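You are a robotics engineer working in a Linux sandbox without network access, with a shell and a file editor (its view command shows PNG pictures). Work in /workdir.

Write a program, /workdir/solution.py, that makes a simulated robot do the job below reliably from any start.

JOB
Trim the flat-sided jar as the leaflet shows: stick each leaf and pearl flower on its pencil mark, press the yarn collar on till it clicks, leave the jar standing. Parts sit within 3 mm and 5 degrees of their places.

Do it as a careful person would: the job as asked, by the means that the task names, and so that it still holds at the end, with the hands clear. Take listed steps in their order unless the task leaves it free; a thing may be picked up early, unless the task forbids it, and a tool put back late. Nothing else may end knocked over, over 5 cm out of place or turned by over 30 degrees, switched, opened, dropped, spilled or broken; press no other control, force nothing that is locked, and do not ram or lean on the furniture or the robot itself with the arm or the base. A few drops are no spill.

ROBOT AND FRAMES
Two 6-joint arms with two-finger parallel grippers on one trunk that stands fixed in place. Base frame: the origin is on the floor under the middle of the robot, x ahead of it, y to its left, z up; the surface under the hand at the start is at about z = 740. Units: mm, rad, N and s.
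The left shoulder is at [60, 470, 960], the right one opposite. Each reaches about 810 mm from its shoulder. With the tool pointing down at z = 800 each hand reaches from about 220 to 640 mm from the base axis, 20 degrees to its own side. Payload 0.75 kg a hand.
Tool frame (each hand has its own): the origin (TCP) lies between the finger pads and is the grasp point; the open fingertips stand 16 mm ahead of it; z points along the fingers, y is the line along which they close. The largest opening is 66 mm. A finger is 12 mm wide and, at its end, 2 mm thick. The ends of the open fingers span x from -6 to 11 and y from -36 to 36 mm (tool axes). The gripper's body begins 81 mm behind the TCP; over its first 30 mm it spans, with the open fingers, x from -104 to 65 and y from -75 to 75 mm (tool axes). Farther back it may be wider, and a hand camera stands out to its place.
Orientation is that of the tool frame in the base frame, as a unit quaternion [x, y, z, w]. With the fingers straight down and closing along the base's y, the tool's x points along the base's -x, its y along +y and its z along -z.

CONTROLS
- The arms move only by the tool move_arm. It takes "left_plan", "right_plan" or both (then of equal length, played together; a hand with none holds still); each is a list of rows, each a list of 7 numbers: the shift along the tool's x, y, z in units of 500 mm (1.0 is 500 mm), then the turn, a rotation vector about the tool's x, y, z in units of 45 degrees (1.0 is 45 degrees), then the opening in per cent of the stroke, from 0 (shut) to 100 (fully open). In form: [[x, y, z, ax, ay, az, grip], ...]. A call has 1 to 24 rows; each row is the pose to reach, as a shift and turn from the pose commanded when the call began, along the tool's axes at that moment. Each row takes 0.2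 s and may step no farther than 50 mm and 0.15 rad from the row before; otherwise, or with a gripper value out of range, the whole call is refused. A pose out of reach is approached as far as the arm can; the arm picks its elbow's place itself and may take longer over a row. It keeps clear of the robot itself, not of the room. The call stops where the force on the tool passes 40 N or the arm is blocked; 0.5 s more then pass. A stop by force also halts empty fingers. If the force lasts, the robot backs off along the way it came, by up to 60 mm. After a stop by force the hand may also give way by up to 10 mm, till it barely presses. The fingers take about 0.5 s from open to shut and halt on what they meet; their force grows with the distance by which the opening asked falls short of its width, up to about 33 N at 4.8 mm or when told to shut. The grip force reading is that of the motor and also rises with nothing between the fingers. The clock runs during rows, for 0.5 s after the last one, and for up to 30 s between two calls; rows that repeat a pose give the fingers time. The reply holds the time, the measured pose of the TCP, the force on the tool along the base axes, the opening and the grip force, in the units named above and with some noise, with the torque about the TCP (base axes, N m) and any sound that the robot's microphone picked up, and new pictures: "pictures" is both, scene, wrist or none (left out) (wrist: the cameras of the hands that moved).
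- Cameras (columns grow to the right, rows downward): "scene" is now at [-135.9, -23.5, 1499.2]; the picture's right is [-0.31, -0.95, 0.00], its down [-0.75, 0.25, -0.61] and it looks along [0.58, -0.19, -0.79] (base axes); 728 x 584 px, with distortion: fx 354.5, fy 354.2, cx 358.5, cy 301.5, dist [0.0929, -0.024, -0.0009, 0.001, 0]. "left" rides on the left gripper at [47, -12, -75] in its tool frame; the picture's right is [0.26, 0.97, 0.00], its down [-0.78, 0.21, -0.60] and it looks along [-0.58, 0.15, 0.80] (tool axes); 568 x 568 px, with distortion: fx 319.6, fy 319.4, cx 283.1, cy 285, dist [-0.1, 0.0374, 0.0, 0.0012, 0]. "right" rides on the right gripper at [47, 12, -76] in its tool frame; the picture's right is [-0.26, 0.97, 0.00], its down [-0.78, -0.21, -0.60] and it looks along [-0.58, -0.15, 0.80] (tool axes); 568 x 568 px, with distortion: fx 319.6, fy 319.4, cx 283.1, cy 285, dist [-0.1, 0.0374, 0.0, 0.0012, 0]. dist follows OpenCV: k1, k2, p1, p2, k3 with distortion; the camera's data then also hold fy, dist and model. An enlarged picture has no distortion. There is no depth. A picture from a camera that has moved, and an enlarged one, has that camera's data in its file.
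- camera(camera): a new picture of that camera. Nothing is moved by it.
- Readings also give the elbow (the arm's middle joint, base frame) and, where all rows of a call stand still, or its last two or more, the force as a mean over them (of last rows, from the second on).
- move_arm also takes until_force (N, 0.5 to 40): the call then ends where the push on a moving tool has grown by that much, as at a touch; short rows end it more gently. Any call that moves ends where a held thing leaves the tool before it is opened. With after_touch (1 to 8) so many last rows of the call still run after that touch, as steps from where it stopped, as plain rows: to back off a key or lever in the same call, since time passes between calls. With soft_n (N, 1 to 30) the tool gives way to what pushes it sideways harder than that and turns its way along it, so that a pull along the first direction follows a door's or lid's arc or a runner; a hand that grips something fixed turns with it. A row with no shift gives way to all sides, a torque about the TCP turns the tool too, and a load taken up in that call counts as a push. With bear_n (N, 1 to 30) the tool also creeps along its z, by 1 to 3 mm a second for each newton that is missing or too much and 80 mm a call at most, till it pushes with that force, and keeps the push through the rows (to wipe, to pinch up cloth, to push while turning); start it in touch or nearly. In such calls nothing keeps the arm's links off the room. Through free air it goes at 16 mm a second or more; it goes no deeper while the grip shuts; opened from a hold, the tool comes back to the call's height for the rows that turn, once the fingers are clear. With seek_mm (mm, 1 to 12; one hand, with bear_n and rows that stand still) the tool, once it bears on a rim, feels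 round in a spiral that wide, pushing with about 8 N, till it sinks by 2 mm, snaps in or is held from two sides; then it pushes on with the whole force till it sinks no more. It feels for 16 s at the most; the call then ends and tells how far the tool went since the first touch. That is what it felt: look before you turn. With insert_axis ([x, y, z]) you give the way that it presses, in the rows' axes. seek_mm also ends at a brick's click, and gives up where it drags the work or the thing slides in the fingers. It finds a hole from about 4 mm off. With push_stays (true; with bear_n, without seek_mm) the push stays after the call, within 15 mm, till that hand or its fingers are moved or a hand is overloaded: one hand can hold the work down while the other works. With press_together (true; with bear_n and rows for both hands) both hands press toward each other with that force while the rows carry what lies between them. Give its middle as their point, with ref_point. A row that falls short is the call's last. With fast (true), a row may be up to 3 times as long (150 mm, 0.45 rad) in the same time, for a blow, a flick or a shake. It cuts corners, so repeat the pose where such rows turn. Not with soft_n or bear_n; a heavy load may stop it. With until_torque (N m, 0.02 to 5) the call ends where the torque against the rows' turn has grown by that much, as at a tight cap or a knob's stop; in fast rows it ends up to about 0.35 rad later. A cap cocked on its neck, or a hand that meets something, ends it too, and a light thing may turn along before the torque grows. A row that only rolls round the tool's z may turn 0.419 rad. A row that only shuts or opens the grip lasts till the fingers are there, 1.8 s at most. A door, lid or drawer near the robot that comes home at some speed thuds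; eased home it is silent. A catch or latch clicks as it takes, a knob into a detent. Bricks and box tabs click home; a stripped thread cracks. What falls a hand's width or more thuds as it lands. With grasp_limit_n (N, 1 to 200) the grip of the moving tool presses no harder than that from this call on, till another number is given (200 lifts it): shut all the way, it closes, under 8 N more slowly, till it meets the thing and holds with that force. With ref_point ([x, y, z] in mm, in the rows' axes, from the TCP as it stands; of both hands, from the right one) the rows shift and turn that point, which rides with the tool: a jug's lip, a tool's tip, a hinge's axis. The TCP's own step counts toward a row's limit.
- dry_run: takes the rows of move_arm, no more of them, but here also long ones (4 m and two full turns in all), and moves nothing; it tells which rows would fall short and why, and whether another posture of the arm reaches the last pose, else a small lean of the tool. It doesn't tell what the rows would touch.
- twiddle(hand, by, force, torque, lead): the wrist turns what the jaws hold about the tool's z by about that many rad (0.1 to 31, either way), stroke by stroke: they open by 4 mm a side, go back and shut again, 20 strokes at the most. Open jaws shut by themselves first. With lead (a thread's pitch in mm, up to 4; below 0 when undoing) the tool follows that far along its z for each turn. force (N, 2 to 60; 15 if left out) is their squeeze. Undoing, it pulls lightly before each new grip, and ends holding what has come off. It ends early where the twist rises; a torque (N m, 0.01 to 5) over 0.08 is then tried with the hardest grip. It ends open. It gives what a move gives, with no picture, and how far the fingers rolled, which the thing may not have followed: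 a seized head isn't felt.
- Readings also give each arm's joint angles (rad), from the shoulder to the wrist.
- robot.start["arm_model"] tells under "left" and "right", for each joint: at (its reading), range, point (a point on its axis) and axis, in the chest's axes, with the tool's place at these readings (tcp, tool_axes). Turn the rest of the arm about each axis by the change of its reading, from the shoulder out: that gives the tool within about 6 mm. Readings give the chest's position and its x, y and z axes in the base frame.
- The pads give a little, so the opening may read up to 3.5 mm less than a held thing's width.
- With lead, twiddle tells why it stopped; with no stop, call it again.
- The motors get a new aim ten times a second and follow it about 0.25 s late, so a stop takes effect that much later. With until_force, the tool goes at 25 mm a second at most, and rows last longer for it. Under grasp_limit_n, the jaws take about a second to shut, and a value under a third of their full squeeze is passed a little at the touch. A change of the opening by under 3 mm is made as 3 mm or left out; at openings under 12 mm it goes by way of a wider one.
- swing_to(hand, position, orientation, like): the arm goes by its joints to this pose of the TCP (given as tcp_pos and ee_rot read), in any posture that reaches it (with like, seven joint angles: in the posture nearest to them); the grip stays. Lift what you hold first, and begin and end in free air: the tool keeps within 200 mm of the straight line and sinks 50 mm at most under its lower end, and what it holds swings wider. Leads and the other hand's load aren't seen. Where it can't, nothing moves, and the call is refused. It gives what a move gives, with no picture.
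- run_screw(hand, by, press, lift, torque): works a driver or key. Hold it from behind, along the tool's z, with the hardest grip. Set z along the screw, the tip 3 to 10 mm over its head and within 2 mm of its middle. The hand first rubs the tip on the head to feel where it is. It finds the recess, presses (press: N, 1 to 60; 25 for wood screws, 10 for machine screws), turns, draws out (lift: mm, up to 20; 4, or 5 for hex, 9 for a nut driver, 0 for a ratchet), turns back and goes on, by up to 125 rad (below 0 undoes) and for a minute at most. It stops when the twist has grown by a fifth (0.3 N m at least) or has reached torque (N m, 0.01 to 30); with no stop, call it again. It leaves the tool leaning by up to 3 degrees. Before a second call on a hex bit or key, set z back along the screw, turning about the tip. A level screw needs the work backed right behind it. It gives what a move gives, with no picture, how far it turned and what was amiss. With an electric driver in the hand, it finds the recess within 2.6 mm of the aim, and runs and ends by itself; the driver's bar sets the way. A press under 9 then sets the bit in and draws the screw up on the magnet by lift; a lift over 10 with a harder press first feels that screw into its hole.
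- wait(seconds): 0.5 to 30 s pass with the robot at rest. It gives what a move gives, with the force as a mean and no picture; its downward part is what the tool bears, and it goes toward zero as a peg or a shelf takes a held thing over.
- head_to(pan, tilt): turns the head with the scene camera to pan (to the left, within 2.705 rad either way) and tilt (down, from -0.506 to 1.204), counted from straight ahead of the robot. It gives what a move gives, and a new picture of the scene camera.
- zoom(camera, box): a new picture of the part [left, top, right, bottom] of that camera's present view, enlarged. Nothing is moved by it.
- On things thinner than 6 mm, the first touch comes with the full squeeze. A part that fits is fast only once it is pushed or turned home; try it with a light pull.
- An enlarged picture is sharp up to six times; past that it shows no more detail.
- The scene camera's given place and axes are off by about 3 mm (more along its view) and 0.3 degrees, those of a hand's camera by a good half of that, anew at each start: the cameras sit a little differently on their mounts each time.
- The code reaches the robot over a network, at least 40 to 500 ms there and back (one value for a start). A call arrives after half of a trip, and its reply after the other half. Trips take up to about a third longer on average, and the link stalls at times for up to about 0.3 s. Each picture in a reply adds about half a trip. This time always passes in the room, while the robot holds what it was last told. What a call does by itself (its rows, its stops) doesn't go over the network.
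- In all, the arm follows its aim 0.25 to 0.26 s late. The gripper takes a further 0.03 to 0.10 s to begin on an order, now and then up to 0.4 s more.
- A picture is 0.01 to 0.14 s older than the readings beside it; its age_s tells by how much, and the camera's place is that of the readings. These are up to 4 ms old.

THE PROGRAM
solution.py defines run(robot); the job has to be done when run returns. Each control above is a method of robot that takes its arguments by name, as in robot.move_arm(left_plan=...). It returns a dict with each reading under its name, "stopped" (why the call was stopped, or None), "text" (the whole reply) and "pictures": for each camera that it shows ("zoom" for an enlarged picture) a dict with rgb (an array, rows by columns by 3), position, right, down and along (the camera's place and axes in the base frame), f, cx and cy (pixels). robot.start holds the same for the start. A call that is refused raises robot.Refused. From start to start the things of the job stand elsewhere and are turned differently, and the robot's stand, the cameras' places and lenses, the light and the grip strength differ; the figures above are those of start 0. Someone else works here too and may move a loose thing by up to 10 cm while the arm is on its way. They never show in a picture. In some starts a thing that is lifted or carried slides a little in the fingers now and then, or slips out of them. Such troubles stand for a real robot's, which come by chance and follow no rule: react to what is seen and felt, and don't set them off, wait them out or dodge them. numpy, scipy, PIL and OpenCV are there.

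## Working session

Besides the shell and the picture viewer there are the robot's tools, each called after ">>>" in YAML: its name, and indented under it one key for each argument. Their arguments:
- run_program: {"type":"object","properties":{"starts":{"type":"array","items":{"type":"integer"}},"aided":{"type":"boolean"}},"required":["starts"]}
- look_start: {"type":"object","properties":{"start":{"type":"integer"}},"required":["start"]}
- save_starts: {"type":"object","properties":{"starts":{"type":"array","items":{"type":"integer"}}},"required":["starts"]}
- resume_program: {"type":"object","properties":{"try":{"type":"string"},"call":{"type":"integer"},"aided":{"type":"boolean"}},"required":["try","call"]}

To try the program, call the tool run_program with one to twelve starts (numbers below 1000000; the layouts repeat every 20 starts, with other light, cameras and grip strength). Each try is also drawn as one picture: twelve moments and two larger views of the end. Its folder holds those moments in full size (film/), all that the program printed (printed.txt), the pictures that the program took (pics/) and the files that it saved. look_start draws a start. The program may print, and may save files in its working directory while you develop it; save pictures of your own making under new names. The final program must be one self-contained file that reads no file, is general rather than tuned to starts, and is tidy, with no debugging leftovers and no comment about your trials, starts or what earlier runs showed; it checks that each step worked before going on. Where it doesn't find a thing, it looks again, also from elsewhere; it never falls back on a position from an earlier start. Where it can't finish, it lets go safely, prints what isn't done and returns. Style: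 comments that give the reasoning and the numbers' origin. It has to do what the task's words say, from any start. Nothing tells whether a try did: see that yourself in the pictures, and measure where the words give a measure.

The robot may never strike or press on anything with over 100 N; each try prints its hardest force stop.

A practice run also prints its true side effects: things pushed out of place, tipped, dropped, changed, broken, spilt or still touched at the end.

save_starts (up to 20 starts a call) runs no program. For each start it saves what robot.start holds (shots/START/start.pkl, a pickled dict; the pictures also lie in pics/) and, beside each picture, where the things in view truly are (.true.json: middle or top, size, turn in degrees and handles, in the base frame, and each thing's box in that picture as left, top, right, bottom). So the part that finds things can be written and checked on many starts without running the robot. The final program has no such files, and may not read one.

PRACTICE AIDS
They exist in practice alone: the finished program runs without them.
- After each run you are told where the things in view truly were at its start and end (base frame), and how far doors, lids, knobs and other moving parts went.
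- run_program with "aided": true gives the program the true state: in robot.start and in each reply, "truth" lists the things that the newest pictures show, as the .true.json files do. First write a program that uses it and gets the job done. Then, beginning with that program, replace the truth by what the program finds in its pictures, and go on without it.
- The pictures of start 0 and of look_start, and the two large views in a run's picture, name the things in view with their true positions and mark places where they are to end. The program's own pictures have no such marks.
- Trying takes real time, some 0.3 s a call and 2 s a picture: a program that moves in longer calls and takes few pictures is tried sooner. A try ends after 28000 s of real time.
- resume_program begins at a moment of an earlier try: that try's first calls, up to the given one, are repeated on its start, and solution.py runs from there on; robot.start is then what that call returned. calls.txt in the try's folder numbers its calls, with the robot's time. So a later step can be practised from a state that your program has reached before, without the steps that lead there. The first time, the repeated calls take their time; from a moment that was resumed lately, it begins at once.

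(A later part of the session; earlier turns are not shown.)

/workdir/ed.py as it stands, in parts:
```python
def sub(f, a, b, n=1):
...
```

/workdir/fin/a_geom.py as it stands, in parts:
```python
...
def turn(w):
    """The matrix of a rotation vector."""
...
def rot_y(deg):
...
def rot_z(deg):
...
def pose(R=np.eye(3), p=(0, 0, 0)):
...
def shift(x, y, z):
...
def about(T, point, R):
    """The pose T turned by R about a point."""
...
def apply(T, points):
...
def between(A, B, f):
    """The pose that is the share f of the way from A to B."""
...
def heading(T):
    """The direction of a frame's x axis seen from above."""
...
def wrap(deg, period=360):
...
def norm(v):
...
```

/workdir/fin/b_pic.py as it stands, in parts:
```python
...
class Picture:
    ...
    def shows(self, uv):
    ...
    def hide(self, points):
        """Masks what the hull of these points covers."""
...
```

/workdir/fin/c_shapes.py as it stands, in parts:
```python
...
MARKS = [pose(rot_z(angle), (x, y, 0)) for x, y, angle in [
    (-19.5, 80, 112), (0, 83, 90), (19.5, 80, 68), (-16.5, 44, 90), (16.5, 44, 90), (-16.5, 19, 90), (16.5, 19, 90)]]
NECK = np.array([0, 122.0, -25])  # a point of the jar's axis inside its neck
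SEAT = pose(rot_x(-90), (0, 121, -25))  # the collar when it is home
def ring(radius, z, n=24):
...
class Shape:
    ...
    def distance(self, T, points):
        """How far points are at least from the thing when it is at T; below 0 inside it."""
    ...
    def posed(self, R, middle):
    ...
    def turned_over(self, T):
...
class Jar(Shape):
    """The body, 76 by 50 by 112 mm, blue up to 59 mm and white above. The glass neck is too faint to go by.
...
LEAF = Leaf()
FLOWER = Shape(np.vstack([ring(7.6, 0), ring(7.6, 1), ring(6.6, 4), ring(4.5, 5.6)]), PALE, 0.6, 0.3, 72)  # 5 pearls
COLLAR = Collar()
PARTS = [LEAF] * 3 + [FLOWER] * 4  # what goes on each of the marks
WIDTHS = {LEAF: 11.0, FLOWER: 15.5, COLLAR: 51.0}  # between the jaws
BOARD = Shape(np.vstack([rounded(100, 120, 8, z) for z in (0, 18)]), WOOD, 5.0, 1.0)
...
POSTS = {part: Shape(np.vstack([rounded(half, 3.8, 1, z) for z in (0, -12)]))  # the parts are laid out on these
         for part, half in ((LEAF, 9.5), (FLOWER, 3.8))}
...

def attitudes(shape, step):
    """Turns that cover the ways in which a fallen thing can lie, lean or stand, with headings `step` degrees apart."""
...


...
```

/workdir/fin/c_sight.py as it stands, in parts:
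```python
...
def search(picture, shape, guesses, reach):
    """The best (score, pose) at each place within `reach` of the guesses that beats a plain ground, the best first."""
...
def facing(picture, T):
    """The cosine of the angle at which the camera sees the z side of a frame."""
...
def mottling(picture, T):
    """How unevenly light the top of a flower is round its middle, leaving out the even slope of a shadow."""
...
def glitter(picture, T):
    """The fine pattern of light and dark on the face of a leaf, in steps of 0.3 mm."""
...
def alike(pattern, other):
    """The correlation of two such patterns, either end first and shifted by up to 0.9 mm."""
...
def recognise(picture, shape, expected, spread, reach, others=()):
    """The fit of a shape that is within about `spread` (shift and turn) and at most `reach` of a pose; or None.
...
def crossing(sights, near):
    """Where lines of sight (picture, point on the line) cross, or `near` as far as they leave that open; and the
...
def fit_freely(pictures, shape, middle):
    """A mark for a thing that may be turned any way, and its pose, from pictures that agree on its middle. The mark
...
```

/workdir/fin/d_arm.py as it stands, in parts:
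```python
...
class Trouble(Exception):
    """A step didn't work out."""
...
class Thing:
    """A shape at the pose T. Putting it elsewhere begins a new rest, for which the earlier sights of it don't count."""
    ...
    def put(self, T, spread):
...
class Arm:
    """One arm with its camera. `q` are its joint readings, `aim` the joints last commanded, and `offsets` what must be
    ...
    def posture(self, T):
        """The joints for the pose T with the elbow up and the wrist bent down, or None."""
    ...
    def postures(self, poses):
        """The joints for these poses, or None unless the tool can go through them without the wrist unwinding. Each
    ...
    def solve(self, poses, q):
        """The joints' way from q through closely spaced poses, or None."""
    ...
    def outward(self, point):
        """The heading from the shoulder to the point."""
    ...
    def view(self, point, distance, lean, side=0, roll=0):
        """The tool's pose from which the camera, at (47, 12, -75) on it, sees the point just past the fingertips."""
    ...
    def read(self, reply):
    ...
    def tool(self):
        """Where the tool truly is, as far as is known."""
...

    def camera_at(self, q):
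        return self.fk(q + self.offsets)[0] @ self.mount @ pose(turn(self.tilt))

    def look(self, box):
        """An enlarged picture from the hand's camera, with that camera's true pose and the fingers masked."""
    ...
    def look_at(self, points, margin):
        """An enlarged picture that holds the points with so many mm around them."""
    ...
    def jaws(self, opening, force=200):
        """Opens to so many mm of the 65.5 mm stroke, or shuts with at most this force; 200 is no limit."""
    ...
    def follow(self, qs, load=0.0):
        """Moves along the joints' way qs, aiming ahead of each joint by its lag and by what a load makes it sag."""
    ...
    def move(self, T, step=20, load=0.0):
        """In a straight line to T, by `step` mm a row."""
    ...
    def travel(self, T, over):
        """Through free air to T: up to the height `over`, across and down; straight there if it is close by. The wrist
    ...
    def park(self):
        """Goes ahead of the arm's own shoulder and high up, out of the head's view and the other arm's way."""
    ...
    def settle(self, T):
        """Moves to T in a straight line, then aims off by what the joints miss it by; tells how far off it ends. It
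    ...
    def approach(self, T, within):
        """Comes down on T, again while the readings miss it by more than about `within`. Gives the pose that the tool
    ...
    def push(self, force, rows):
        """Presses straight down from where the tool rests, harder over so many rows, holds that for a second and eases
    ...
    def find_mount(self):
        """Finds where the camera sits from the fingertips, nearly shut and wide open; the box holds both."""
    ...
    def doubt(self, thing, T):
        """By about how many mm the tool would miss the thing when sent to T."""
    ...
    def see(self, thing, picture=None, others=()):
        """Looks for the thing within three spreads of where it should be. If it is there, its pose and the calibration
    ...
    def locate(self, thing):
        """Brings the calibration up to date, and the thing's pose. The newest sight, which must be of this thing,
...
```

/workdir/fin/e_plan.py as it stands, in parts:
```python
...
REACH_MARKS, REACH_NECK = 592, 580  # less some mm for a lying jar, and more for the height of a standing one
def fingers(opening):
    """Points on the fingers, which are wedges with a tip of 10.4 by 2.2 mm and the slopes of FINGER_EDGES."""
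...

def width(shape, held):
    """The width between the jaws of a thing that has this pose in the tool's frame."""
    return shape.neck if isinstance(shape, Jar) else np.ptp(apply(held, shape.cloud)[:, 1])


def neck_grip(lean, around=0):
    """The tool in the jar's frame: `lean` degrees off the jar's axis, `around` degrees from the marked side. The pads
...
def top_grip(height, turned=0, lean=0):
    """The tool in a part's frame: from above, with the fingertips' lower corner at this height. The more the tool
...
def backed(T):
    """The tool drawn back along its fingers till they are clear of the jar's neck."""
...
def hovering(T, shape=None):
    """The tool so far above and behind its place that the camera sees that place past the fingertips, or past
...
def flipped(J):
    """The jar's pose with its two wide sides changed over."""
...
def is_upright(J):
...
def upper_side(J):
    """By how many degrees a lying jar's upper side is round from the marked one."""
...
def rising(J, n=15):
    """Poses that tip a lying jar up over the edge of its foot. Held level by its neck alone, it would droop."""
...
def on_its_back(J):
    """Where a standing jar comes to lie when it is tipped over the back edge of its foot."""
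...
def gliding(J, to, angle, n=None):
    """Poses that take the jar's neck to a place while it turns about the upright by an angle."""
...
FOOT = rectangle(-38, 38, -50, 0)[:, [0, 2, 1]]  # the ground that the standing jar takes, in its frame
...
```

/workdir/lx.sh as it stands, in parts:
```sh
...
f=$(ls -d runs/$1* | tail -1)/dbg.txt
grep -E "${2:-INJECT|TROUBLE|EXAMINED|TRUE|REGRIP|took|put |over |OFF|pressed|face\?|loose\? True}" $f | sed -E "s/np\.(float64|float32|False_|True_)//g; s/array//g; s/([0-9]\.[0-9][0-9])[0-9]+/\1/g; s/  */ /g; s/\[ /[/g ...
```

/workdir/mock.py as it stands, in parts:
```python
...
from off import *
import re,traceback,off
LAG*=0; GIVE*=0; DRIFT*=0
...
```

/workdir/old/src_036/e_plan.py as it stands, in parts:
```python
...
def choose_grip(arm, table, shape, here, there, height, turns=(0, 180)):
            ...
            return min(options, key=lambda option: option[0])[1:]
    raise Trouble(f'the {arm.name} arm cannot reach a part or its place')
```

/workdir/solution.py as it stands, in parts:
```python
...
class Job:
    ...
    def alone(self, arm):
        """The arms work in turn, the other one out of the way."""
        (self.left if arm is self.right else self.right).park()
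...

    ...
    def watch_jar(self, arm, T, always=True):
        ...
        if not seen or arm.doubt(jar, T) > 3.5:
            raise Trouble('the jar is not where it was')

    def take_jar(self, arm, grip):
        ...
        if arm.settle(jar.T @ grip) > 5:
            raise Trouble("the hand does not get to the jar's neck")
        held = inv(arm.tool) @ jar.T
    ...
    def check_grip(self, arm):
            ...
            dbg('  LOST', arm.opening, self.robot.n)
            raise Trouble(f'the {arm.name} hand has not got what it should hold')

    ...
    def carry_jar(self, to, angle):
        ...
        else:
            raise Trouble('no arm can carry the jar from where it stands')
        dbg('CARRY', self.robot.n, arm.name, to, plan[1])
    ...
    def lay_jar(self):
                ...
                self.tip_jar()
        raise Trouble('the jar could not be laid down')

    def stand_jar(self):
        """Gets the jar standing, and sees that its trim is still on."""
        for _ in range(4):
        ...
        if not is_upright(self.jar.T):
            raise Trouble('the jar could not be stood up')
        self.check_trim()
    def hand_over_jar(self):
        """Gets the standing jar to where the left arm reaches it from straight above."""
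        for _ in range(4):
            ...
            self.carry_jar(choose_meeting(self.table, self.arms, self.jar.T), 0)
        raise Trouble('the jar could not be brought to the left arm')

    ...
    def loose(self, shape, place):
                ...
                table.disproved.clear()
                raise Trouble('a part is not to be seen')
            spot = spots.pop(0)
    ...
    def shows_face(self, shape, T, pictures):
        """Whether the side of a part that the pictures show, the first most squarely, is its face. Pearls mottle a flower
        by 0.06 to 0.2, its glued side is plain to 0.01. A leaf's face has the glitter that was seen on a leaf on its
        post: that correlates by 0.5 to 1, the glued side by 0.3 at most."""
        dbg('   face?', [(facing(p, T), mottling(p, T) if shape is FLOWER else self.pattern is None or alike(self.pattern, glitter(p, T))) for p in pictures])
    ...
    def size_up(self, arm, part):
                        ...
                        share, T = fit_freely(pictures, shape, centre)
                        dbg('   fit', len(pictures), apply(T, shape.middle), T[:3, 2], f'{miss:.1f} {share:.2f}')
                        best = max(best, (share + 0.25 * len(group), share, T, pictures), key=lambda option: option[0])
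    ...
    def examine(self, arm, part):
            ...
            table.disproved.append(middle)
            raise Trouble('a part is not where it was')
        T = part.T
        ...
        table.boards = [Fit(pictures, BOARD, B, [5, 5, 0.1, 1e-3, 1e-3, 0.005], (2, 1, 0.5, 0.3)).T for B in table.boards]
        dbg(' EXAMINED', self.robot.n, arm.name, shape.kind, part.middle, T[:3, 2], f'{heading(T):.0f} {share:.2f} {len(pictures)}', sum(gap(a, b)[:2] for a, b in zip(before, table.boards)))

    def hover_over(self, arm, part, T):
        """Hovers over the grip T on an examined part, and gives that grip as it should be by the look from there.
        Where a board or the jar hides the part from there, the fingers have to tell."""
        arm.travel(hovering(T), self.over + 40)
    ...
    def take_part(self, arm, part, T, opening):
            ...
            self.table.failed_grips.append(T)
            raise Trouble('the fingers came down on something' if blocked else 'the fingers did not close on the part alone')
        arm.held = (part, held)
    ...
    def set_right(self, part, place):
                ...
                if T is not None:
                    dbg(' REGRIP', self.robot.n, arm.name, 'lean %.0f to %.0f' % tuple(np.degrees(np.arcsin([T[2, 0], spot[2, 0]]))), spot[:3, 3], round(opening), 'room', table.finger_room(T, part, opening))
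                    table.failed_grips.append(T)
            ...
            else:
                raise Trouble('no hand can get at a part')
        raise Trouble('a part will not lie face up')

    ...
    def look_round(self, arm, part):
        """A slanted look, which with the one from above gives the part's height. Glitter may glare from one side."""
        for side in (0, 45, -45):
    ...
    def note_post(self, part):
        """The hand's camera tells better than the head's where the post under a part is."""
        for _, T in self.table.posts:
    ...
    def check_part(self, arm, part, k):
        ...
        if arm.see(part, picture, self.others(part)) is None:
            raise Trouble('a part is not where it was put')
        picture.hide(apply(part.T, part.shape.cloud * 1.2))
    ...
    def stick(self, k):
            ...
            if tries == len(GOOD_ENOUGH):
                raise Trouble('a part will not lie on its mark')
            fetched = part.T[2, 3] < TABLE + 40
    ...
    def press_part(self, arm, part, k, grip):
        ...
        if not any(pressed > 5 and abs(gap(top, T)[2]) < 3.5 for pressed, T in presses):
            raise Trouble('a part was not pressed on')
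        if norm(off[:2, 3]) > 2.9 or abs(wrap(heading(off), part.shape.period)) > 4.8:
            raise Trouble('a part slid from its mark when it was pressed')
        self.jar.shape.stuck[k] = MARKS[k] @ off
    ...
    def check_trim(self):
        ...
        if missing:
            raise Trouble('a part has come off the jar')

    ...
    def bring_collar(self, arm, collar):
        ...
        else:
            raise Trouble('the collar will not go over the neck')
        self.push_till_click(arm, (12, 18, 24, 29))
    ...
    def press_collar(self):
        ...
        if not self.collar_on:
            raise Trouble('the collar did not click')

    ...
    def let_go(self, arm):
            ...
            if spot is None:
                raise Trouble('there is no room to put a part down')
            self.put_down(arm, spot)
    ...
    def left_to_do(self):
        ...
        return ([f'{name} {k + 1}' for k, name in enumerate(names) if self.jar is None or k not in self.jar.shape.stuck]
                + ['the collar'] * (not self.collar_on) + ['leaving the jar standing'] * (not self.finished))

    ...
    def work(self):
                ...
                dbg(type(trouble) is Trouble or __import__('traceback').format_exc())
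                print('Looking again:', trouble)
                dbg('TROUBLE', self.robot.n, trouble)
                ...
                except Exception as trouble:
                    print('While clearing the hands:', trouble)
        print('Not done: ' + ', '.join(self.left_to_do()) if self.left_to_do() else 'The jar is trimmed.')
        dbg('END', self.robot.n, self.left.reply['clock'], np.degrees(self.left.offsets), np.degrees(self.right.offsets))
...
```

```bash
        J = lying(0, 0, yaw)
        spots = places[beyond_reach(arms, J, places) < 0]
        bed = spots[:, None] + apply(J, BED)
        neck = np.linalg.norm((spots + apply(J, NECK) - arms[1].points[1])[:, :2], axis=1)
        spare = np.min([table.room(bed).min(1), table.within(bed[:, BED[:, 1] < 100]).min(1),  # the neck may overhang
                        -beyond_reach(arms, J, spots), 605 - neck], 0)
        options += [(min(s, 25) - 0.03 * x - 0.05 * abs(yaw - 40), x, y, yaw)
                    for s, (x, y, _) in zip(spare, spots) if s > 2]
    for _, x, y, yaw in sorted(options, reverse=True):
        if all(tipping(arms[1], lying(x + d, y + d, yaw), [70]) is not None for d in (-10, 0, 8)):
            return lying(x, y, yaw)
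    raise Trouble('there is no room to lay the jar down')


def choose_meeting(table, arms, J):
    """Where to stand the jar for the collar: both arms must reach it from straight above."""
    places = table.places(6)
    reach = np.max([np.linalg.norm((places - arm.points[1])[:, :2], axis=1) for arm in arms], 0)
    foot = places[:, None] + apply(J, FOOT) - apply(J, NECK)
    spare = np.min([table.room(foot).min(1), table.within(foot).min(1), REACH_NECK - reach], 0)
    if spare.max() < 2:
        raise Trouble('there is no room to stand the jar where both arms reach it')
    return places[spare.argmax()]


def carrying(arm, J, to, angle):
    """The grip on the jar and the way round in which the arm can carry and turn it, with the tool as near upright
    and the wrist's rolls as far from their ends as can be; or None."""
    for lean in (0, 15, 30, 45) if is_upright(J) else (80, 70, 60):
        options = []
        for way in (angle, angle - np.copysign(360, angle))[:1 + (abs(angle) > 90)]:
            for around in range(0, 360, 20) if is_upright(J) else upper_side(J) + np.arange(-30, 31, 15):
                grip = neck_grip(lean, around)
                path = [T @ grip for T in gliding(J, to, way, int(abs(way) / 45) + 2)]
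                qs = arm.postures([backed(path[0]), *path, backed(path[-1])])
                if qs is not None:
                    options.append((abs(qs[:, 5]).max() + abs(qs[:, 3]).max() + abs(way) / 100, around, way))
        if options:
            _, around, way = min(options)
            return neck_grip(lean, around), way
    return None


def close_views(arm, table, part):
    """Up to six poses for looking at a part: first straight down, where nothing hides it, then along free lines of
    sight that differ by 40 degrees or as much as the arm can manage. 180 mm away a pixel is 0.1 mm when enlarged;
    slanted views keep farther off, to stay above the posts."""
    views = []
    for lean, side in product((-14, -2, 12, 26, 42), range(-150, 151, 30)):
        V = arm.view(part.middle, 180 + 2 * max(lean - 20, 0), lean, side)
        if arm.postures([V]) is not None and table.clears(V, part) and table.finger_room(V, part, 66) > 3:
            way = (V @ arm.mount)[:3, 3] - part.middle
            ray = part.middle + np.outer([12, 18, 26, 40, 70], way / norm(way))
            free = min(table.above_ground(ray).min(), table.off_bodies(ray, part).min(), 7)
            views.append((V, way / norm(way), 4 * free - 0.02 * abs(side)))
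    chosen = []
    while views and len(chosen) < 6:
        angles = [np.degrees(np.arccos(max(way @ other for _, other, _ in chosen))) if chosen
                  else -np.degrees(np.arccos(way[2])) for _, way, _ in views]
        chosen.append(views.pop(np.argmax(np.minimum(angles, 40) + [merit for _, _, merit in views])))
        views = [view for view in views if view[1] @ chosen[-1][1] < 0.97]
    return [V for V, _, _ in chosen]


def choose_grip(arm, table, part, here, there, opening):
    """How to take a part that lies flat at `here` and to put it down at `there`: the room round the fingers, the
    part's frame (of those that look alike) and the grip in that frame; or None. The fingertips stay 0.5 mm above a
    part's glue, and go 3 mm below the collar's middle."""
    shape, options = part.shape, []
    height, turns = (-3, range(0, 360, 30)) if shape is COLLAR else (0.5, (0, 180))
    for lean in LEANS[:5]:
        for turned in turns:
            grip = top_grip(height, turned, lean)
            end = arm.postures([there @ grip, hovering(there @ grip, shape)])
            if end is None or table.off_leaflet(apply(there @ grip, HAND)).min() < 12:
                continue
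            for P in [here @ pose(rot_z(a)) for a in range(0, 360, shape.period)]:
                first = arm.postures([P @ grip, hovering(P @ grip)])
                if first is not None and table.clears(P @ grip, part):
                    room = table.finger_room(P @ grip, part, min(opening, 66))
                    spare = min(table.off_leaflet(apply(T @ grip, HAND)).min() for T in (P, there))
                    cost = 0.6 * abs(lean) - 5 * room + abs(first[0, 5]) + abs(end[0, 5]) + 40 / spare
                    options.append((cost, room, P, grip))
        if any(room > 3 for _, room, _, _ in options):
            break
    return min(options, key=lambda option: option[0])[1:] if options else None


def choose_spot(arm, owner, table, part, held, lean):
    """The tool's pose for putting a held part down with this lean, or None. The spot is free for 18 mm round the part,
    in case it topples, and near the arm that is to use it; a board is best, as it lets the tool lean farther."""
    places = table.places(12)
    off = table.off_boards(places)
    places[:, 2] = TABLE + 18 * (off < 0)
    spare = np.min([abs(off), table.within(places), table.off_bodies(places + [0, 0, 6], part)], 0)
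    far = [np.linalg.norm((places - point)[:, :2], axis=1) for point in (owner.points[1], arm.points[1], part.middle)]
    cost = np.maximum(far[0], 440) + 0.3 * far[2] - 5 * places[:, 2]
    free = np.flatnonzero((spare > part.shape.radius + 18) & (far[1] < 660))
    places, options = places[free[np.argsort(cost[free])]][:400], []
    for turned in range(0, 360, 20):
        T = top_grip(0, turned, lean)
        T = shift(*-apply(T @ held, part.shape.middle)[:2], -min(apply(T @ held, part.shape.cloud)[:, 2].min(), 0)) @ T
        for rank in np.flatnonzero(table.clears(T, part, places))[:200:4]:
            qs = arm.postures([shift(*places[rank]) @ T, hovering(shift(*places[rank]) @ T)])
            if qs is not None:
                options.append((rank / 20 + abs(qs[0, [3, 5]]).sum(), shift(*places[rank]) @ T))
                break
    return min(options, key=lambda option: option[0])[1] if options else None


def closing_ways(part):
    """The level lines along which the jaws can close on a part: the grip's heading, the sine of the angle by which
    that line misses a width of the part, and the leans allowed. A round thing is taken across, a leaf by its sides or,
    less gladly, by its tips; those would slip past the narrow corner that a steeply leaning pad offers."""
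    x, y, z = part.T[:3, :3].T
    if part.shape is LEAF:
        return [(np.degrees(np.arctan2(axis[1], axis[0])) + side, abs(axis[2]) + penalty, leans)
                for axis, penalty, leans in ((y, 0, LEANS), (x, 0.15, LEANS[:5])) for side in (90, -90)]
    headings = np.degrees(np.arctan2(z[1], z[0])) + np.arange(0, 360, 15)
    return [(turned, abs(rot_z(turned)[:, 1] @ z), LEANS) for turned in headings]


def choose_regrip(arm, owner, table, part):
    """How to take a part that lies badly and to put it down as nearly face up as can be: the tool's two poses and the
    opening, or None. The tool rolls it about the line between the pads by leaning one way first and the other way
    after. Let go within 60 degrees of face up, it falls flat. Where it is hemmed in, the grip may be off its middle."""
    middle, face = part.middle, part.T[:3, 2]
    floor = apply(part.T, part.shape.cloud)[:, 2].min()
    options = []
    for turned, skewed, leans in closing_ways(part):
        forward = rot_z(turned)[:, 0]
        tilt = np.degrees(np.arctan2(face @ forward, face[2]))
        for lean in leans if skewed < 0.65 else ():  # beyond 40 degrees the closing jaws would not square it up
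            centred = shift(*middle[:2], 0) @ top_grip(max(floor + 0.5, middle[2] - 3), turned, lean)
            if not table.clears(centred, part) or arm.postures([centred, hovering(centred)]) is None:
                continue
            opening = min(width(part.shape, inv(centred) @ part.T) + (15 if part.shape is COLLAR else 8), 66)
            for aside in (0, -2.5, 2.5, -4.5, 4.5, -6.5, 6.5):
                T = shift(*aside * forward) @ centred
                if aside and on_pads(T, middle) < 1.2:
                    continue
                cost = 30 * skewed + 0.12 * abs(lean) + abs(aside) - 6 * table.finger_room(T, part, opening)
                for last in (0, 15, -15, 30, -30, 45, -45, 52, -54, -60, -66, -72):
                    left = abs(wrap(tilt + last - lean))
                    options.append((cost + 0.08 * abs(last) + 0.25 * left + min(max(left - 60, 0), 20),
                                    T, opening, last))
    refused = set()
    for _, T, opening, last in sorted(options, key=lambda option: option[0]):
        if last not in refused:
            spot = choose_spot(arm, owner, table, part, inv(T) @ part.T, last)
            if spot is not None:
                return T, spot, opening
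            refused.add(last)
    return None


def choose_nudge(arm, table, part):
    """A stroke of the shut fingertips that pushes a cornered part toward open ground: the tool's poses at its two
    ends, or None. It begins 9 mm behind the part, half a fingertip and 4 mm, and is 30 mm long. A part on the jar is
    never pushed, as it would go over the edge."""
    cloud = apply(part.T, part.shape.cloud) - part.middle
    floor, options = part.middle[2] + cloud[:, 2].min(), []
    for way in range(0, 360, 20) if floor < TABLE + 45 else ():
        forward, across, _ = rot_z(way).T
        ahead = part.middle + 20 * forward
        free = min(abs(table.off_boards(ahead)), table.off_bodies(ahead, part), table.within(ahead), 20)
        for share, turned in product((0, -0.6, 0.6), range(0, 360, 90)):
            start = part.middle + ((cloud @ forward).min() - 9) * forward + share * (cloud @ across).max() * across
            stroke = [shift(*(start + gone * forward)[:2], 0) @ top_grip(floor + 1.5, way + turned)
                      for gone in (0, 10, 20, 30)]
            room = min(table.finger_room(T, part, 0) for T in stroke)
            if room > 1:
                options.append((abs(share) - room - 0.3 * free, stroke[0], stroke[-1]))
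    for _, start, end in sorted(options, key=lambda option: option[0]):
        if (table.clears(start, part) and table.clears(end, part)
                and arm.postures([hovering(start), start, end]) is not None):
            return start, end
    return None


EOF
cat > f_scene.py <<'EOF'
# -------------------------------------------------------------------------------------------------- the head's survey

class Scene:
    """The head's camera, which finds things to about 8 mm while both arms are parked. Tilted by 0.95 rad it has in
    view all of the table that the arms reach, x from 280 to 620, and the leaflet behind that."""

    def __init__(self, robot, pan):
        self.robot = robot
        self.whole = Picture(robot.head_to(pan=pan, tilt=0.95)['pictures']['scene'])
        self.whole.cast = self.whole.grey_cast()

    def look_at(self, points, margin):
        reply = self.robot.zoom(camera='scene', box=self.whole.box(points, margin))
        return Picture(reply['pictures']['zoom'], self.whole.cast)

    def find_boards(self):
        """The two boards' poses, the left one first. They lie flat, so the fit may hardly tilt or lift them."""
        guesses = [pose(rot_z(angle), (0, 0, TABLE)) for angle in range(0, 180, 8)]
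        fits = [Fit([self.whole], BOARD, T, [20, 20, 2, 0.003, 0.003, 0.2])
                for _, T in scan(self.whole, BOARD, guesses, (450, 0), (170, 525), 350)[:4]]
        boards = [fit.T for fit in fits if fit.share > 0.65][:2]
        if len(boards) < 2:
            raise Trouble('the two boards are not to be seen')
        return sorted(boards, key=lambda B: -B[1, 3])

    def find_leaflet(self):
        """The leaflet stands behind the work, facing the robot. The hands have to keep off it."""
        guesses = [pose(rot_z(angle), (0, 0, TABLE)) for angle in range(-28, 29, 4)]
        for _, T in scan(self.whole, LEAFLET, guesses, (720, 0), (150, 350), 100)[:3]:
            fit = Fit([self.whole], LEAFLET, T, [20, 20, 2, 0.003, 0.02, 0.2], (5, 3, 2, 1.5, 1))
            if fit.share > 0.6:
                return fit.T
        raise Trouble('the leaflet is not to be seen')

    def find_jar(self, shape, last):
        """The jar's pose, standing or lying, and whether it is known which of its wide sides has the marks. Its last
        pose only says whether to look for it standing or lying first."""
        on_side = pose(rot_y(90), (25, 0, -12))
        kinds = [[standing(0, 0, yaw) for yaw in range(0, 180, 15)],
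                 [lying(0, 0, yaw) for yaw in range(0, 360, 12)],
                 [lying(0, 0, yaw) @ on_side for yaw in range(0, 360, 12)]]
        if last is not None and not is_upright(last):
            kinds[:2] = kinds[1::-1]
        spread = [20, 20, 3, 0.005, 0.005, 0.2]
        for guesses in kinds:
            for _, T in scan(self.whole, shape, guesses, (450, 0), (190, 330), 110)[:3]:
                rough = Fit([self.whole], shape, T, spread, (5, 3, 2, 2))
                if rough.share < 0.55:
                    continue
                # The outline is the same both ways round. If neither shows the marks, they are taken to face right.
                picture = self.look_at(apply(rough.T, shape.cloud), 25)
                fits = [Fit([picture], shape, J, spread) for J in (rough.T, flipped(rough.T))]
                dbg('  jar?', rough.T[:3, 3], [(round(f.share, 2), round(f.face, 2), f.face_shown) for f in fits])
                fits.sort(key=lambda fit: (fit.good, fit.face_shown, -fit.T[1, 2]))
                if fits[1].good:
                    found = fits[1].T
                    level = min((J for T in guesses for J in (T, flipped(T))), key=lambda J: norm(gap(J, found)[3:]))
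                    J = pose(turn([0, 0, gap(level, found)[5]]) @ level[:3, :3], [*found[:2, 3], level[2, 3]])
                    return J, fits[0].face_shown or fits[1].face_shown
        raise Trouble('the jar is not to be seen')

    def find_loose(self, table, wanted):
        """Looks on the boards first, then round them, till as many loose things as are wanted are on the table: first
        for those that lie as they were laid out, then for fallen ones. A fallen part is a few pixels from here, so
        only a near perfect fit is believed."""
        steps = [(0, 0), (80, 100), (80, -100), (-80, 100), (-80, -100)]
        middles, pictures = [B[:2, 3] + step for step in steps for B in table.boards], {}
        for fallen in (False, True):
            for i, middle in enumerate(middles):
                if len(table.things) < sum(wanted.values()):
                    pictures[i] = pictures.get(i) or self.look_at([*middle, TABLE + 25], 160)
                    find_loose(pictures[i], middle, 180, table, wanted, fallen, sure=0.87)


def resting(T, shape, eye, table):
    """Moves a pose along the line of sight to what the thing can lie on, and gives the doubt about its height: the
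    lying jar, a board or the table. Over a board a part may be on a post or not, so it is put between the two."""
    middle, lowest = apply(T, shape.middle), apply(T, shape.cloud)[:, 2].min()

    def at(height):
        return shift(*(middle - eye) * (height - lowest) / (middle[2] - eye[2])) @ T

    on_jar = apply(at(TABLE + 50), shape.middle)
    x, y, _ = apply(inv(table.jar.T), on_jar)
    if table.jar.T[2, 2] > 0.9 and abs(x) < 32 and 2 < y < 107 and not table.ruled_out(on_jar):
        return at(TABLE + 50), 2
    if table.off_boards(apply(at(TABLE + 18), shape.middle)) < 0:
        return at(TABLE + (18 if shape is COLLAR else 26)), 6
    return at(TABLE), 2


def stands_out(picture, T):
    """Whether the middle of a flower is lighter than what is round it, by 15 per cent: it is white on both sides."""
    middle = apply(T, FLOWER.middle)
    inner, outer = (np.median(sample(picture.tints(middle, 0.5), picture.project(middle + ring(r, 0))[None])[..., 2])
                    for r in (2, 13))
    return inner - outer > 0.14


def find_loose(picture, middle, half, table, wanted, fallen, sure):
    """Adds what a picture shows in a square round `middle` to the table's things, up to the numbers wanted. A fallen
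    thing whose outline fits less than `sure` is only noted as a hint."""
    jar = table.jar
    laid_out = {COLLAR: [np.eye(3)] + [rot_z(a) @ rot_y(40) for a in range(0, 360, 30)],  # it may lean on a board
                LEAF: [rot_z(a) for a in range(0, 180, 12)], FLOWER: [np.eye(3)]}
    # The leaflet pictures the same parts, and the jar is as blue as they are.
    picture.hide(apply(table.leaflet, LEAFLET.cloud))
    if jar.T[2, 2] < 0.9:
        picture.hide(apply(jar.T, jar.shape.cloud))
    for shape, least in ((COLLAR, 0.25), (LEAF, 0.4), (FLOWER, 0.22)):  # a dark leaf has the strongest edges
        missing = wanted.get(shape, 0) - sum(thing.shape is shape for thing in table.things)
        if not missing:
            continue
        for other, T in table.others():
            picture.hide(apply(T, other.cloud * 1.15))
        guesses = [shape.posed(R, (0, 0, TABLE + 25)) for R in (attitudes(shape, 20) if fallen else laid_out[shape])]
        slack = 0.2 if fallen or shape is COLLAR else 0.003
        for score, T in scan(picture, shape, guesses, middle, (half, half), 120)[:30]:
            if score < least or not missing:
                break
            fit = Fit([picture], shape, T, [3, 3, 2, slack, slack, 0.2])
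            T, height = resting(fit.T, shape, picture.T[:3, 3], table)
            place = apply(T, shape.middle)
            right = (fit.share > 0.65 and (shape is not FLOWER or stands_out(picture, fit.T)) if fallen
                     else fit.good and fit.pearls > 0.035)
            dbg('  loose?', fallen, shape.kind, place, f'{score:.2f} {fit.share:.2f} {fit.pearls:.2f}') if right else 0
            # A thing may have been moved by 100 mm, so it is looked for well beyond the boards.
            if (not right or table.within(place) < -130 or table.off_leaflet(place) < 5 or table.ruled_out(place)
                    or any(norm((place - apply(U, other.middle))[:2]) < 10 for other, U in table.others())):
                continue
            if fallen and fit.share < sure:
                table.hints.append(place)
            else:
                table.things.append(Thing(shape, T, (6, 6, height, 1.0 if shape is FLOWER else 0.1)))
                missing -= 1


EOF
cat ../m1.txt | cut -c1-110 | tail -3; cat ../m2.txt | cut -c1-200; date
```

```text
17  OK 279 leaflet -150 [362.  -2.] 40 bed 416,-62,40 0s Cr[432. -81.] Tr Tr Cr[362.  -2.] Rl 0 to -30 []
18  OK 264 leaflet -150 [332.  -2.] 30 bed 374,-62,30 1s Cr[386. -84.] Tr Tr Cr[332.  -2.] []
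19  OK 267 leaflet -148 [308. -26.] 25 bed 338,-122,25 1s Cr[ 349. -145.] Tr Tr Cr[308. -26.] []
1 leaf-down [356.0, 61.0, 742.0] OK 340 leaflet -138 [332.  -2.] 25 the left arm fell short: slipped Rl 0 to -72 Rl 45 to -66 Tr Cr[332.  -2.] Rl 0 to -45 []
2 leaf-down [410.0, 164.0, 760.0] OK 337 leaflet -150 [368.  -2.] 40 the left arm fell short: slipped Rl 38 to -66 Rl 38 to -66 Rl 45 to -66 Tr Cr[368.  -2.] []
3 leaf-down [356.0, 291.0, 760.0] OK 345 leaflet -150 [368.  -2.] 35 the left arm fell short: slipped Rl 38 to -66 Rl 38 to -66 Rl 45 to -66 Tr Cr[368.  -2.] []
leaf-down 10 / 10 125s l -15>52;l 51>-66; |l 0>-72;l 45>-66;l 0>-45; |l 38>-66;l 38>-66;l 45>-66; |l 38>-66;l 38>-66;l 45>-66; |l 38>-66;l 45>-66; |l 51>-66; |l 45>-66; |l 15>-66;l 51>-66; |l -15>52;l
leaf-edge 10 / 10 153s l -15>-66; |l 0>-66;l 0>-45; |l 30>-60; |l 30>-60; |l -15>52; |l 30>-60; |l 0>52; |l 15>-66; |l 0>-66; |l 0>52;
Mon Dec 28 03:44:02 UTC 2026
```

```bash
cd /workdir/fin && cat > g_job.py <<'EOF'
# ----------------------------------------------------------------------------------------------------------- the job

JAR_WEIGHT = 4.0  # as the force reading gives it
# Heights at which the TCP travels: the top of the lying (790) or the standing jar (869), the 16 mm by which the
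# fingertips stand out, and 25 mm for what is held and for the arm's sag.
OVER_PARTS, OVER_JAR = 832.0, 910.0
# How far (mm, degrees) a part may be from its mark, as it is found and after each time it is put there. The task
# allows 3 and 5, and the camera is good to about 0.3 and 1. The limits ease, since each new grip may lose the part.
GOOD_ENOUGH = [(2.6, 4.2), (2.0, 3.2), (2.2, 3.5), (2.4, 3.8), (2.5, 4.0)]
# Force and rows of each press on a part. The glue needs some 5 N for a second, yet any one press may fail to take.
# That can't be seen, nor tried without shearing a good bond, so there are four, with the fingers lifted in between.
PRESSES = [(9, 2), (9, 2), (9, 2), (7, 8)]


class Job:
    """`doubted` holds the marks whose parts are to be pressed again, `pattern` the glitter of a leaf's face, and
    `troubles` what was left to do at each trouble."""

    def __init__(self, robot):
        self.robot, self.table = robot, Table()
        self.arms = self.left, self.right = Arm(robot, 'left'), Arm(robot, 'right')
        self.face_known = self.collar_on = self.finished = False
        self.doubted, self.troubles, self.pattern = set(), [], None

    @property
    def jar(self):
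        return self.table.jar

    @property
    def over(self):
        return OVER_JAR if self.jar is None or is_upright(self.jar.T) else OVER_PARTS

    def alone(self, arm):
        """The arms work in turn, the other one out of the way."""
        (self.left if arm is self.right else self.right).park()
        return arm

    def survey(self, pan):
        """Finds everything anew with the head. The posts are hidden under the parts that are first found on them."""
        for arm in self.arms:
            arm.park()
        for arm in self.arms:
            if arm.mount is arm.given_mount:
                arm.find_mount()
        scene, table = Scene(self.robot, pan), self.table
        table.lay_out(scene.whole, scene.find_boards(), scene.find_leaflet())
        shape = self.jar.shape if self.jar else Jar()
        J, self.face_known = scene.find_jar(shape, self.jar and self.jar.T)
        table.jar = Thing(shape, J, (6, 6, 0.3, 0.04))  # 3 mm and 0.3 degrees of the head's camera make 6 mm here
        left = [part for k, part in enumerate(PARTS) if k not in shape.stuck]
        scene.find_loose(table, {COLLAR: int(not self.collar_on), LEAF: left.count(LEAF), FLOWER: left.count(FLOWER)})
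        table.posts = table.posts or [(POSTS[thing.shape], pose(rot_z(heading(thing.T)), [*thing.middle[:2], LEVELS[2]]))
                                      for thing in table.things if thing.shape in PARTS]
        dbg('SURVEY', self.robot.n, J[:3, 3], heading(J), self.face_known, [(t.shape.kind, t.T[:3, 3].round().tolist()) for t in self.table.things])

    def check_grip(self, arm):
        """The pads give, so the opening reads up to 3.5 mm under the width of what is held; that width is known to
        1 mm, and a thing that sits askew is a little wider."""
        if not holds(arm, *arm.held):
            dbg('  LOST', arm.opening, self.robot.n)
            raise Trouble(f'the {arm.name} hand has not got what it should hold')

    # ---- the jar

    def jar_views(self, arm):
        """Poses in the arm's reach from which its camera sees the whole jar, the marked side first. They differ in
        distance, lean, side and roll, so that each joint's offset shows."""
        jar = self.jar
        middle = apply(jar.T, jar.shape.middle)
        if is_upright(jar.T):
            face = wrap(np.degrees(np.arctan2(-jar.T[1, 2], -jar.T[0, 2])) - arm.outward(middle))
            near = np.clip(face, -90, 90)
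            views = [(240, 40, near, 0), (240, 35, near * 0.4, 0), (230, 22, near * 0.7, 55),
                     (230, 22, near * 0.7, -55), (240, 30, 0, 0), (260, 45, 0, 0), (240, 30, -near * 0.4, 0)]
        else:
            views = [(250, 20, 0, 0), (210, 25, 0, 55), (210, 25, 0, -55), (180, 10, 0, 0), (230, 35, 40, 0),
                     (230, 35, -40, 0)]
        return [V for V in (arm.view(middle, *view) for view in views) if arm.posture(V) is not None]

    def watch_jar(self, arm, T, always=True):
        """Looks at the jar from as many sides as it takes for the tool to come to T within 1.7 mm; twice that will
        still do, as the hand looks again from close by. Marks that are not there are on the jar's other side."""
        jar, seen, missed = self.jar, 0, 0
        for V in self.jar_views(arm):
            if (seen or not always) and arm.doubt(jar, T) < 1.7:
                return
            self.alone(arm).travel(V, self.over)
            fit = arm.see(jar)
            if fit is None and not self.face_known:
                jar.put(flipped(jar.T), jar.rest.spread)
                fit = arm.see(jar)
                self.face_known = fit is not None
                if fit is None:
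                    jar.put(flipped(jar.T), jar.rest.spread)
            seen, missed = seen + (fit is not None), missed + (fit is None)
            self.face_known |= fit is not None and fit.face_shown
            if missed > seen + 1:
                break
        dbg('  watched', seen, missed, arm.doubt(jar, T))
        if not seen or arm.doubt(jar, T) > 3.5:
            raise Trouble('the jar is not where it was')

    def take_jar(self, arm, grip):
        """Grips the neck, which leaves the open jaws 11 mm a side, after a last look. Gives the grip as it came out."""
        jar = self.jar
        self.watch_jar(arm, jar.T @ grip, always=False)
        self.alone(arm).jaws(64)
        arm.travel(backed(jar.T @ grip), self.over + 20)
        before = jar.T
        if arm.see(jar) is None or norm(gap(before, jar.T)[:3]) > 6:
            raise Trouble('the jar is not where it was')
        if arm.settle(jar.T @ grip) > 5:
            raise Trouble("the hand does not get to the jar's neck")
        held = inv(arm.tool) @ jar.T
        held[1, 3] -= apply(held, NECK)[1]  # the closing jaws bring it to their middle
        arm.jaws(0)
        arm.held = (jar, held)
        self.check_grip(arm)
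        return inv(held)

    def leave_jar(self, arm, J):
        self.check_grip(arm)
        arm.jaws(60)
        arm.held = None
        self.jar.put(J, (4, 4, 0.3, 0.06))
        arm.move(backed(arm.tool), step=12)

    def carry_jar(self, to, angle):
        """Takes the jar's neck to a place and turns the jar, or as much of that as one arm can do in one grip."""
        J = self.jar.T
        between_arms = choose_meeting(self.table, self.arms, J) if is_upright(J) else (to + apply(J, NECK)) / 2
        hops = [(to, angle), (to, angle / 2), (to, 0), (between_arms, 0)]
        for (to, angle), arm in product(hops, self.arms[::-1]):
            plan = norm(apply(J, NECK)[:2] - to[:2]) + abs(angle) > 5 and carrying(arm, J, to, angle)
            if plan:
                break
        else:
            raise Trouble('no arm can carry the jar from where it stands')
        dbg('CARRY', self.robot.n, arm.name, to, plan[1])
        grip = self.take_jar(arm, plan[0])
        path = gliding(self.jar.T, to, plan[1] - np.degrees(gap(J, self.jar.T)[5]) * (angle != 0))
        # It goes low, so that it would stay standing if it slipped: 10 mm over the table, a board or what is on one.
        swept = np.array([apply(T, FOOT if is_upright(J) else BED) for T in path])
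        lift = 10 if self.table.off_boards(swept).min() > 5 else 30
        if is_upright(J) and self.table.off_things(swept).min() < 5:
            lift = 58
        arm.move(raised(path[0], lift) @ grip, step=8, load=JAR_WEIGHT)
        self.check_grip(arm)
        arm.follow(arm.solve([raised(T, lift) @ grip for T in path[1:]], arm.q), JAR_WEIGHT)
        dbg('  carried', gap(raised(path[-1], lift) @ grip, arm.tool) * [1, 1, 1, 57, 57, 57])
        self.check_grip(arm)
        arm.move(path[-1] @ grip, step=5)
        dbg('  down', gap(path[-1] @ grip, arm.tool) * [1, 1, 1, 57, 57, 57], arm.force)
        self.leave_jar(arm, path[-1])

    def carry_to_bed(self):
        """Takes the jar, standing or lying as it is, to where it is to lie for the parts."""
        J, bed = self.jar.T, choose_bed(self.table, self.arms)
        if is_upright(J):
            goal = rising(bed)[-1]
        else:
            goal = bed @ shift(0, 0, -25) @ pose(rot_y(-upper_side(J))) @ shift(0, 0, 25)
        self.carry_jar(apply(goal, NECK), np.degrees(gap(J, goal)[5]))

    def tip_jar(self):
        """Lays the standing jar on its back, or stands the lying one up. The edge of its foot stays on the table and
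        bears half of it; aiming 2 mm high keeps the hand from jamming it there."""
        down = is_upright(self.jar.T)
        for arm in self.arms[::-1]:
            grip = tipping(arm, on_its_back(self.jar.T) if down else self.jar.T)
            if grip is not None:
                break
        else:
            self.carry_to_bed()
            return
        dbg('TIP', self.robot.n, down, arm.name)
        grip = self.take_jar(arm, grip)
        path = rising(on_its_back(self.jar.T))[::-1] if down else rising(self.jar.T)
        arm.follow(arm.solve([raised(T, 2) @ grip for T in path[:-1]], arm.q), JAR_WEIGHT / 2)
        self.check_grip(arm)
        arm.move(path[-1] @ grip, step=4)
        dbg('  down', gap(path[-1] @ grip, arm.tool) * [1, 1, 1, 57, 57, 57], arm.force)
        self.leave_jar(arm, path[-1])

    def lay_jar(self):
        """Gets the jar on its back where both arms reach its marks. One that lies on another side is first stood up."""
        for _ in range(7):
            if self.jar.T[2, 2] > 0.9:
                if beyond_reach(self.arms, self.jar.T) < 4:
                    return
                self.carry_to_bed()
                continue
            if is_upright(self.jar.T):
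                arm = self.right if self.jar.T[1, 3] < 120 else self.left
                self.watch_jar(arm, self.jar.T @ neck_grip(30), always=not self.face_known)
                J = on_its_back(self.jar.T)
                bed = apply(J, BED)
                if not (beyond_reach(self.arms, J) < -5 and self.table.room(bed).min() > 3
                        and self.table.within(bed[BED[:, 1] < 100]).min() > 0
                        and tipping(self.right, J, [70]) is not None):
                    self.carry_to_bed()
                    continue
            self.tip_jar()
        raise Trouble('the jar could not be laid down')

    def stand_jar(self):
        """Gets the jar standing, and sees that its trim is still on."""
        for _ in range(4):
            if not is_upright(self.jar.T):
                self.tip_jar()
        if not is_upright(self.jar.T):
            raise Trouble('the jar could not be stood up')
        self.check_trim()

    def hand_over_jar(self):
        """Gets the standing jar to where the left arm reaches it from straight above."""
        for _ in range(4):
            if norm((apply(self.jar.T, NECK) - self.left.points[1])[:2]) < REACH_NECK + 2:
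                return
            self.carry_jar(choose_meeting(self.table, self.arms, self.jar.T), 0)
        raise Trouble('the jar could not be brought to the left arm')

    # ---- loose things

    def loose(self, shape, place):
        """The loose thing of this shape that is nearest to its place. If the head has seen none, the hands look for
        it: at the head's hints, then all over the table from the jar outward, in overlapping squares."""
        table = self.table
        spots = sorted(table.places(130) + [0, 0, TABLE + 15], key=lambda spot: norm(spot - self.jar.middle))
        spots, table.hints = table.hints[-4:] + spots, []
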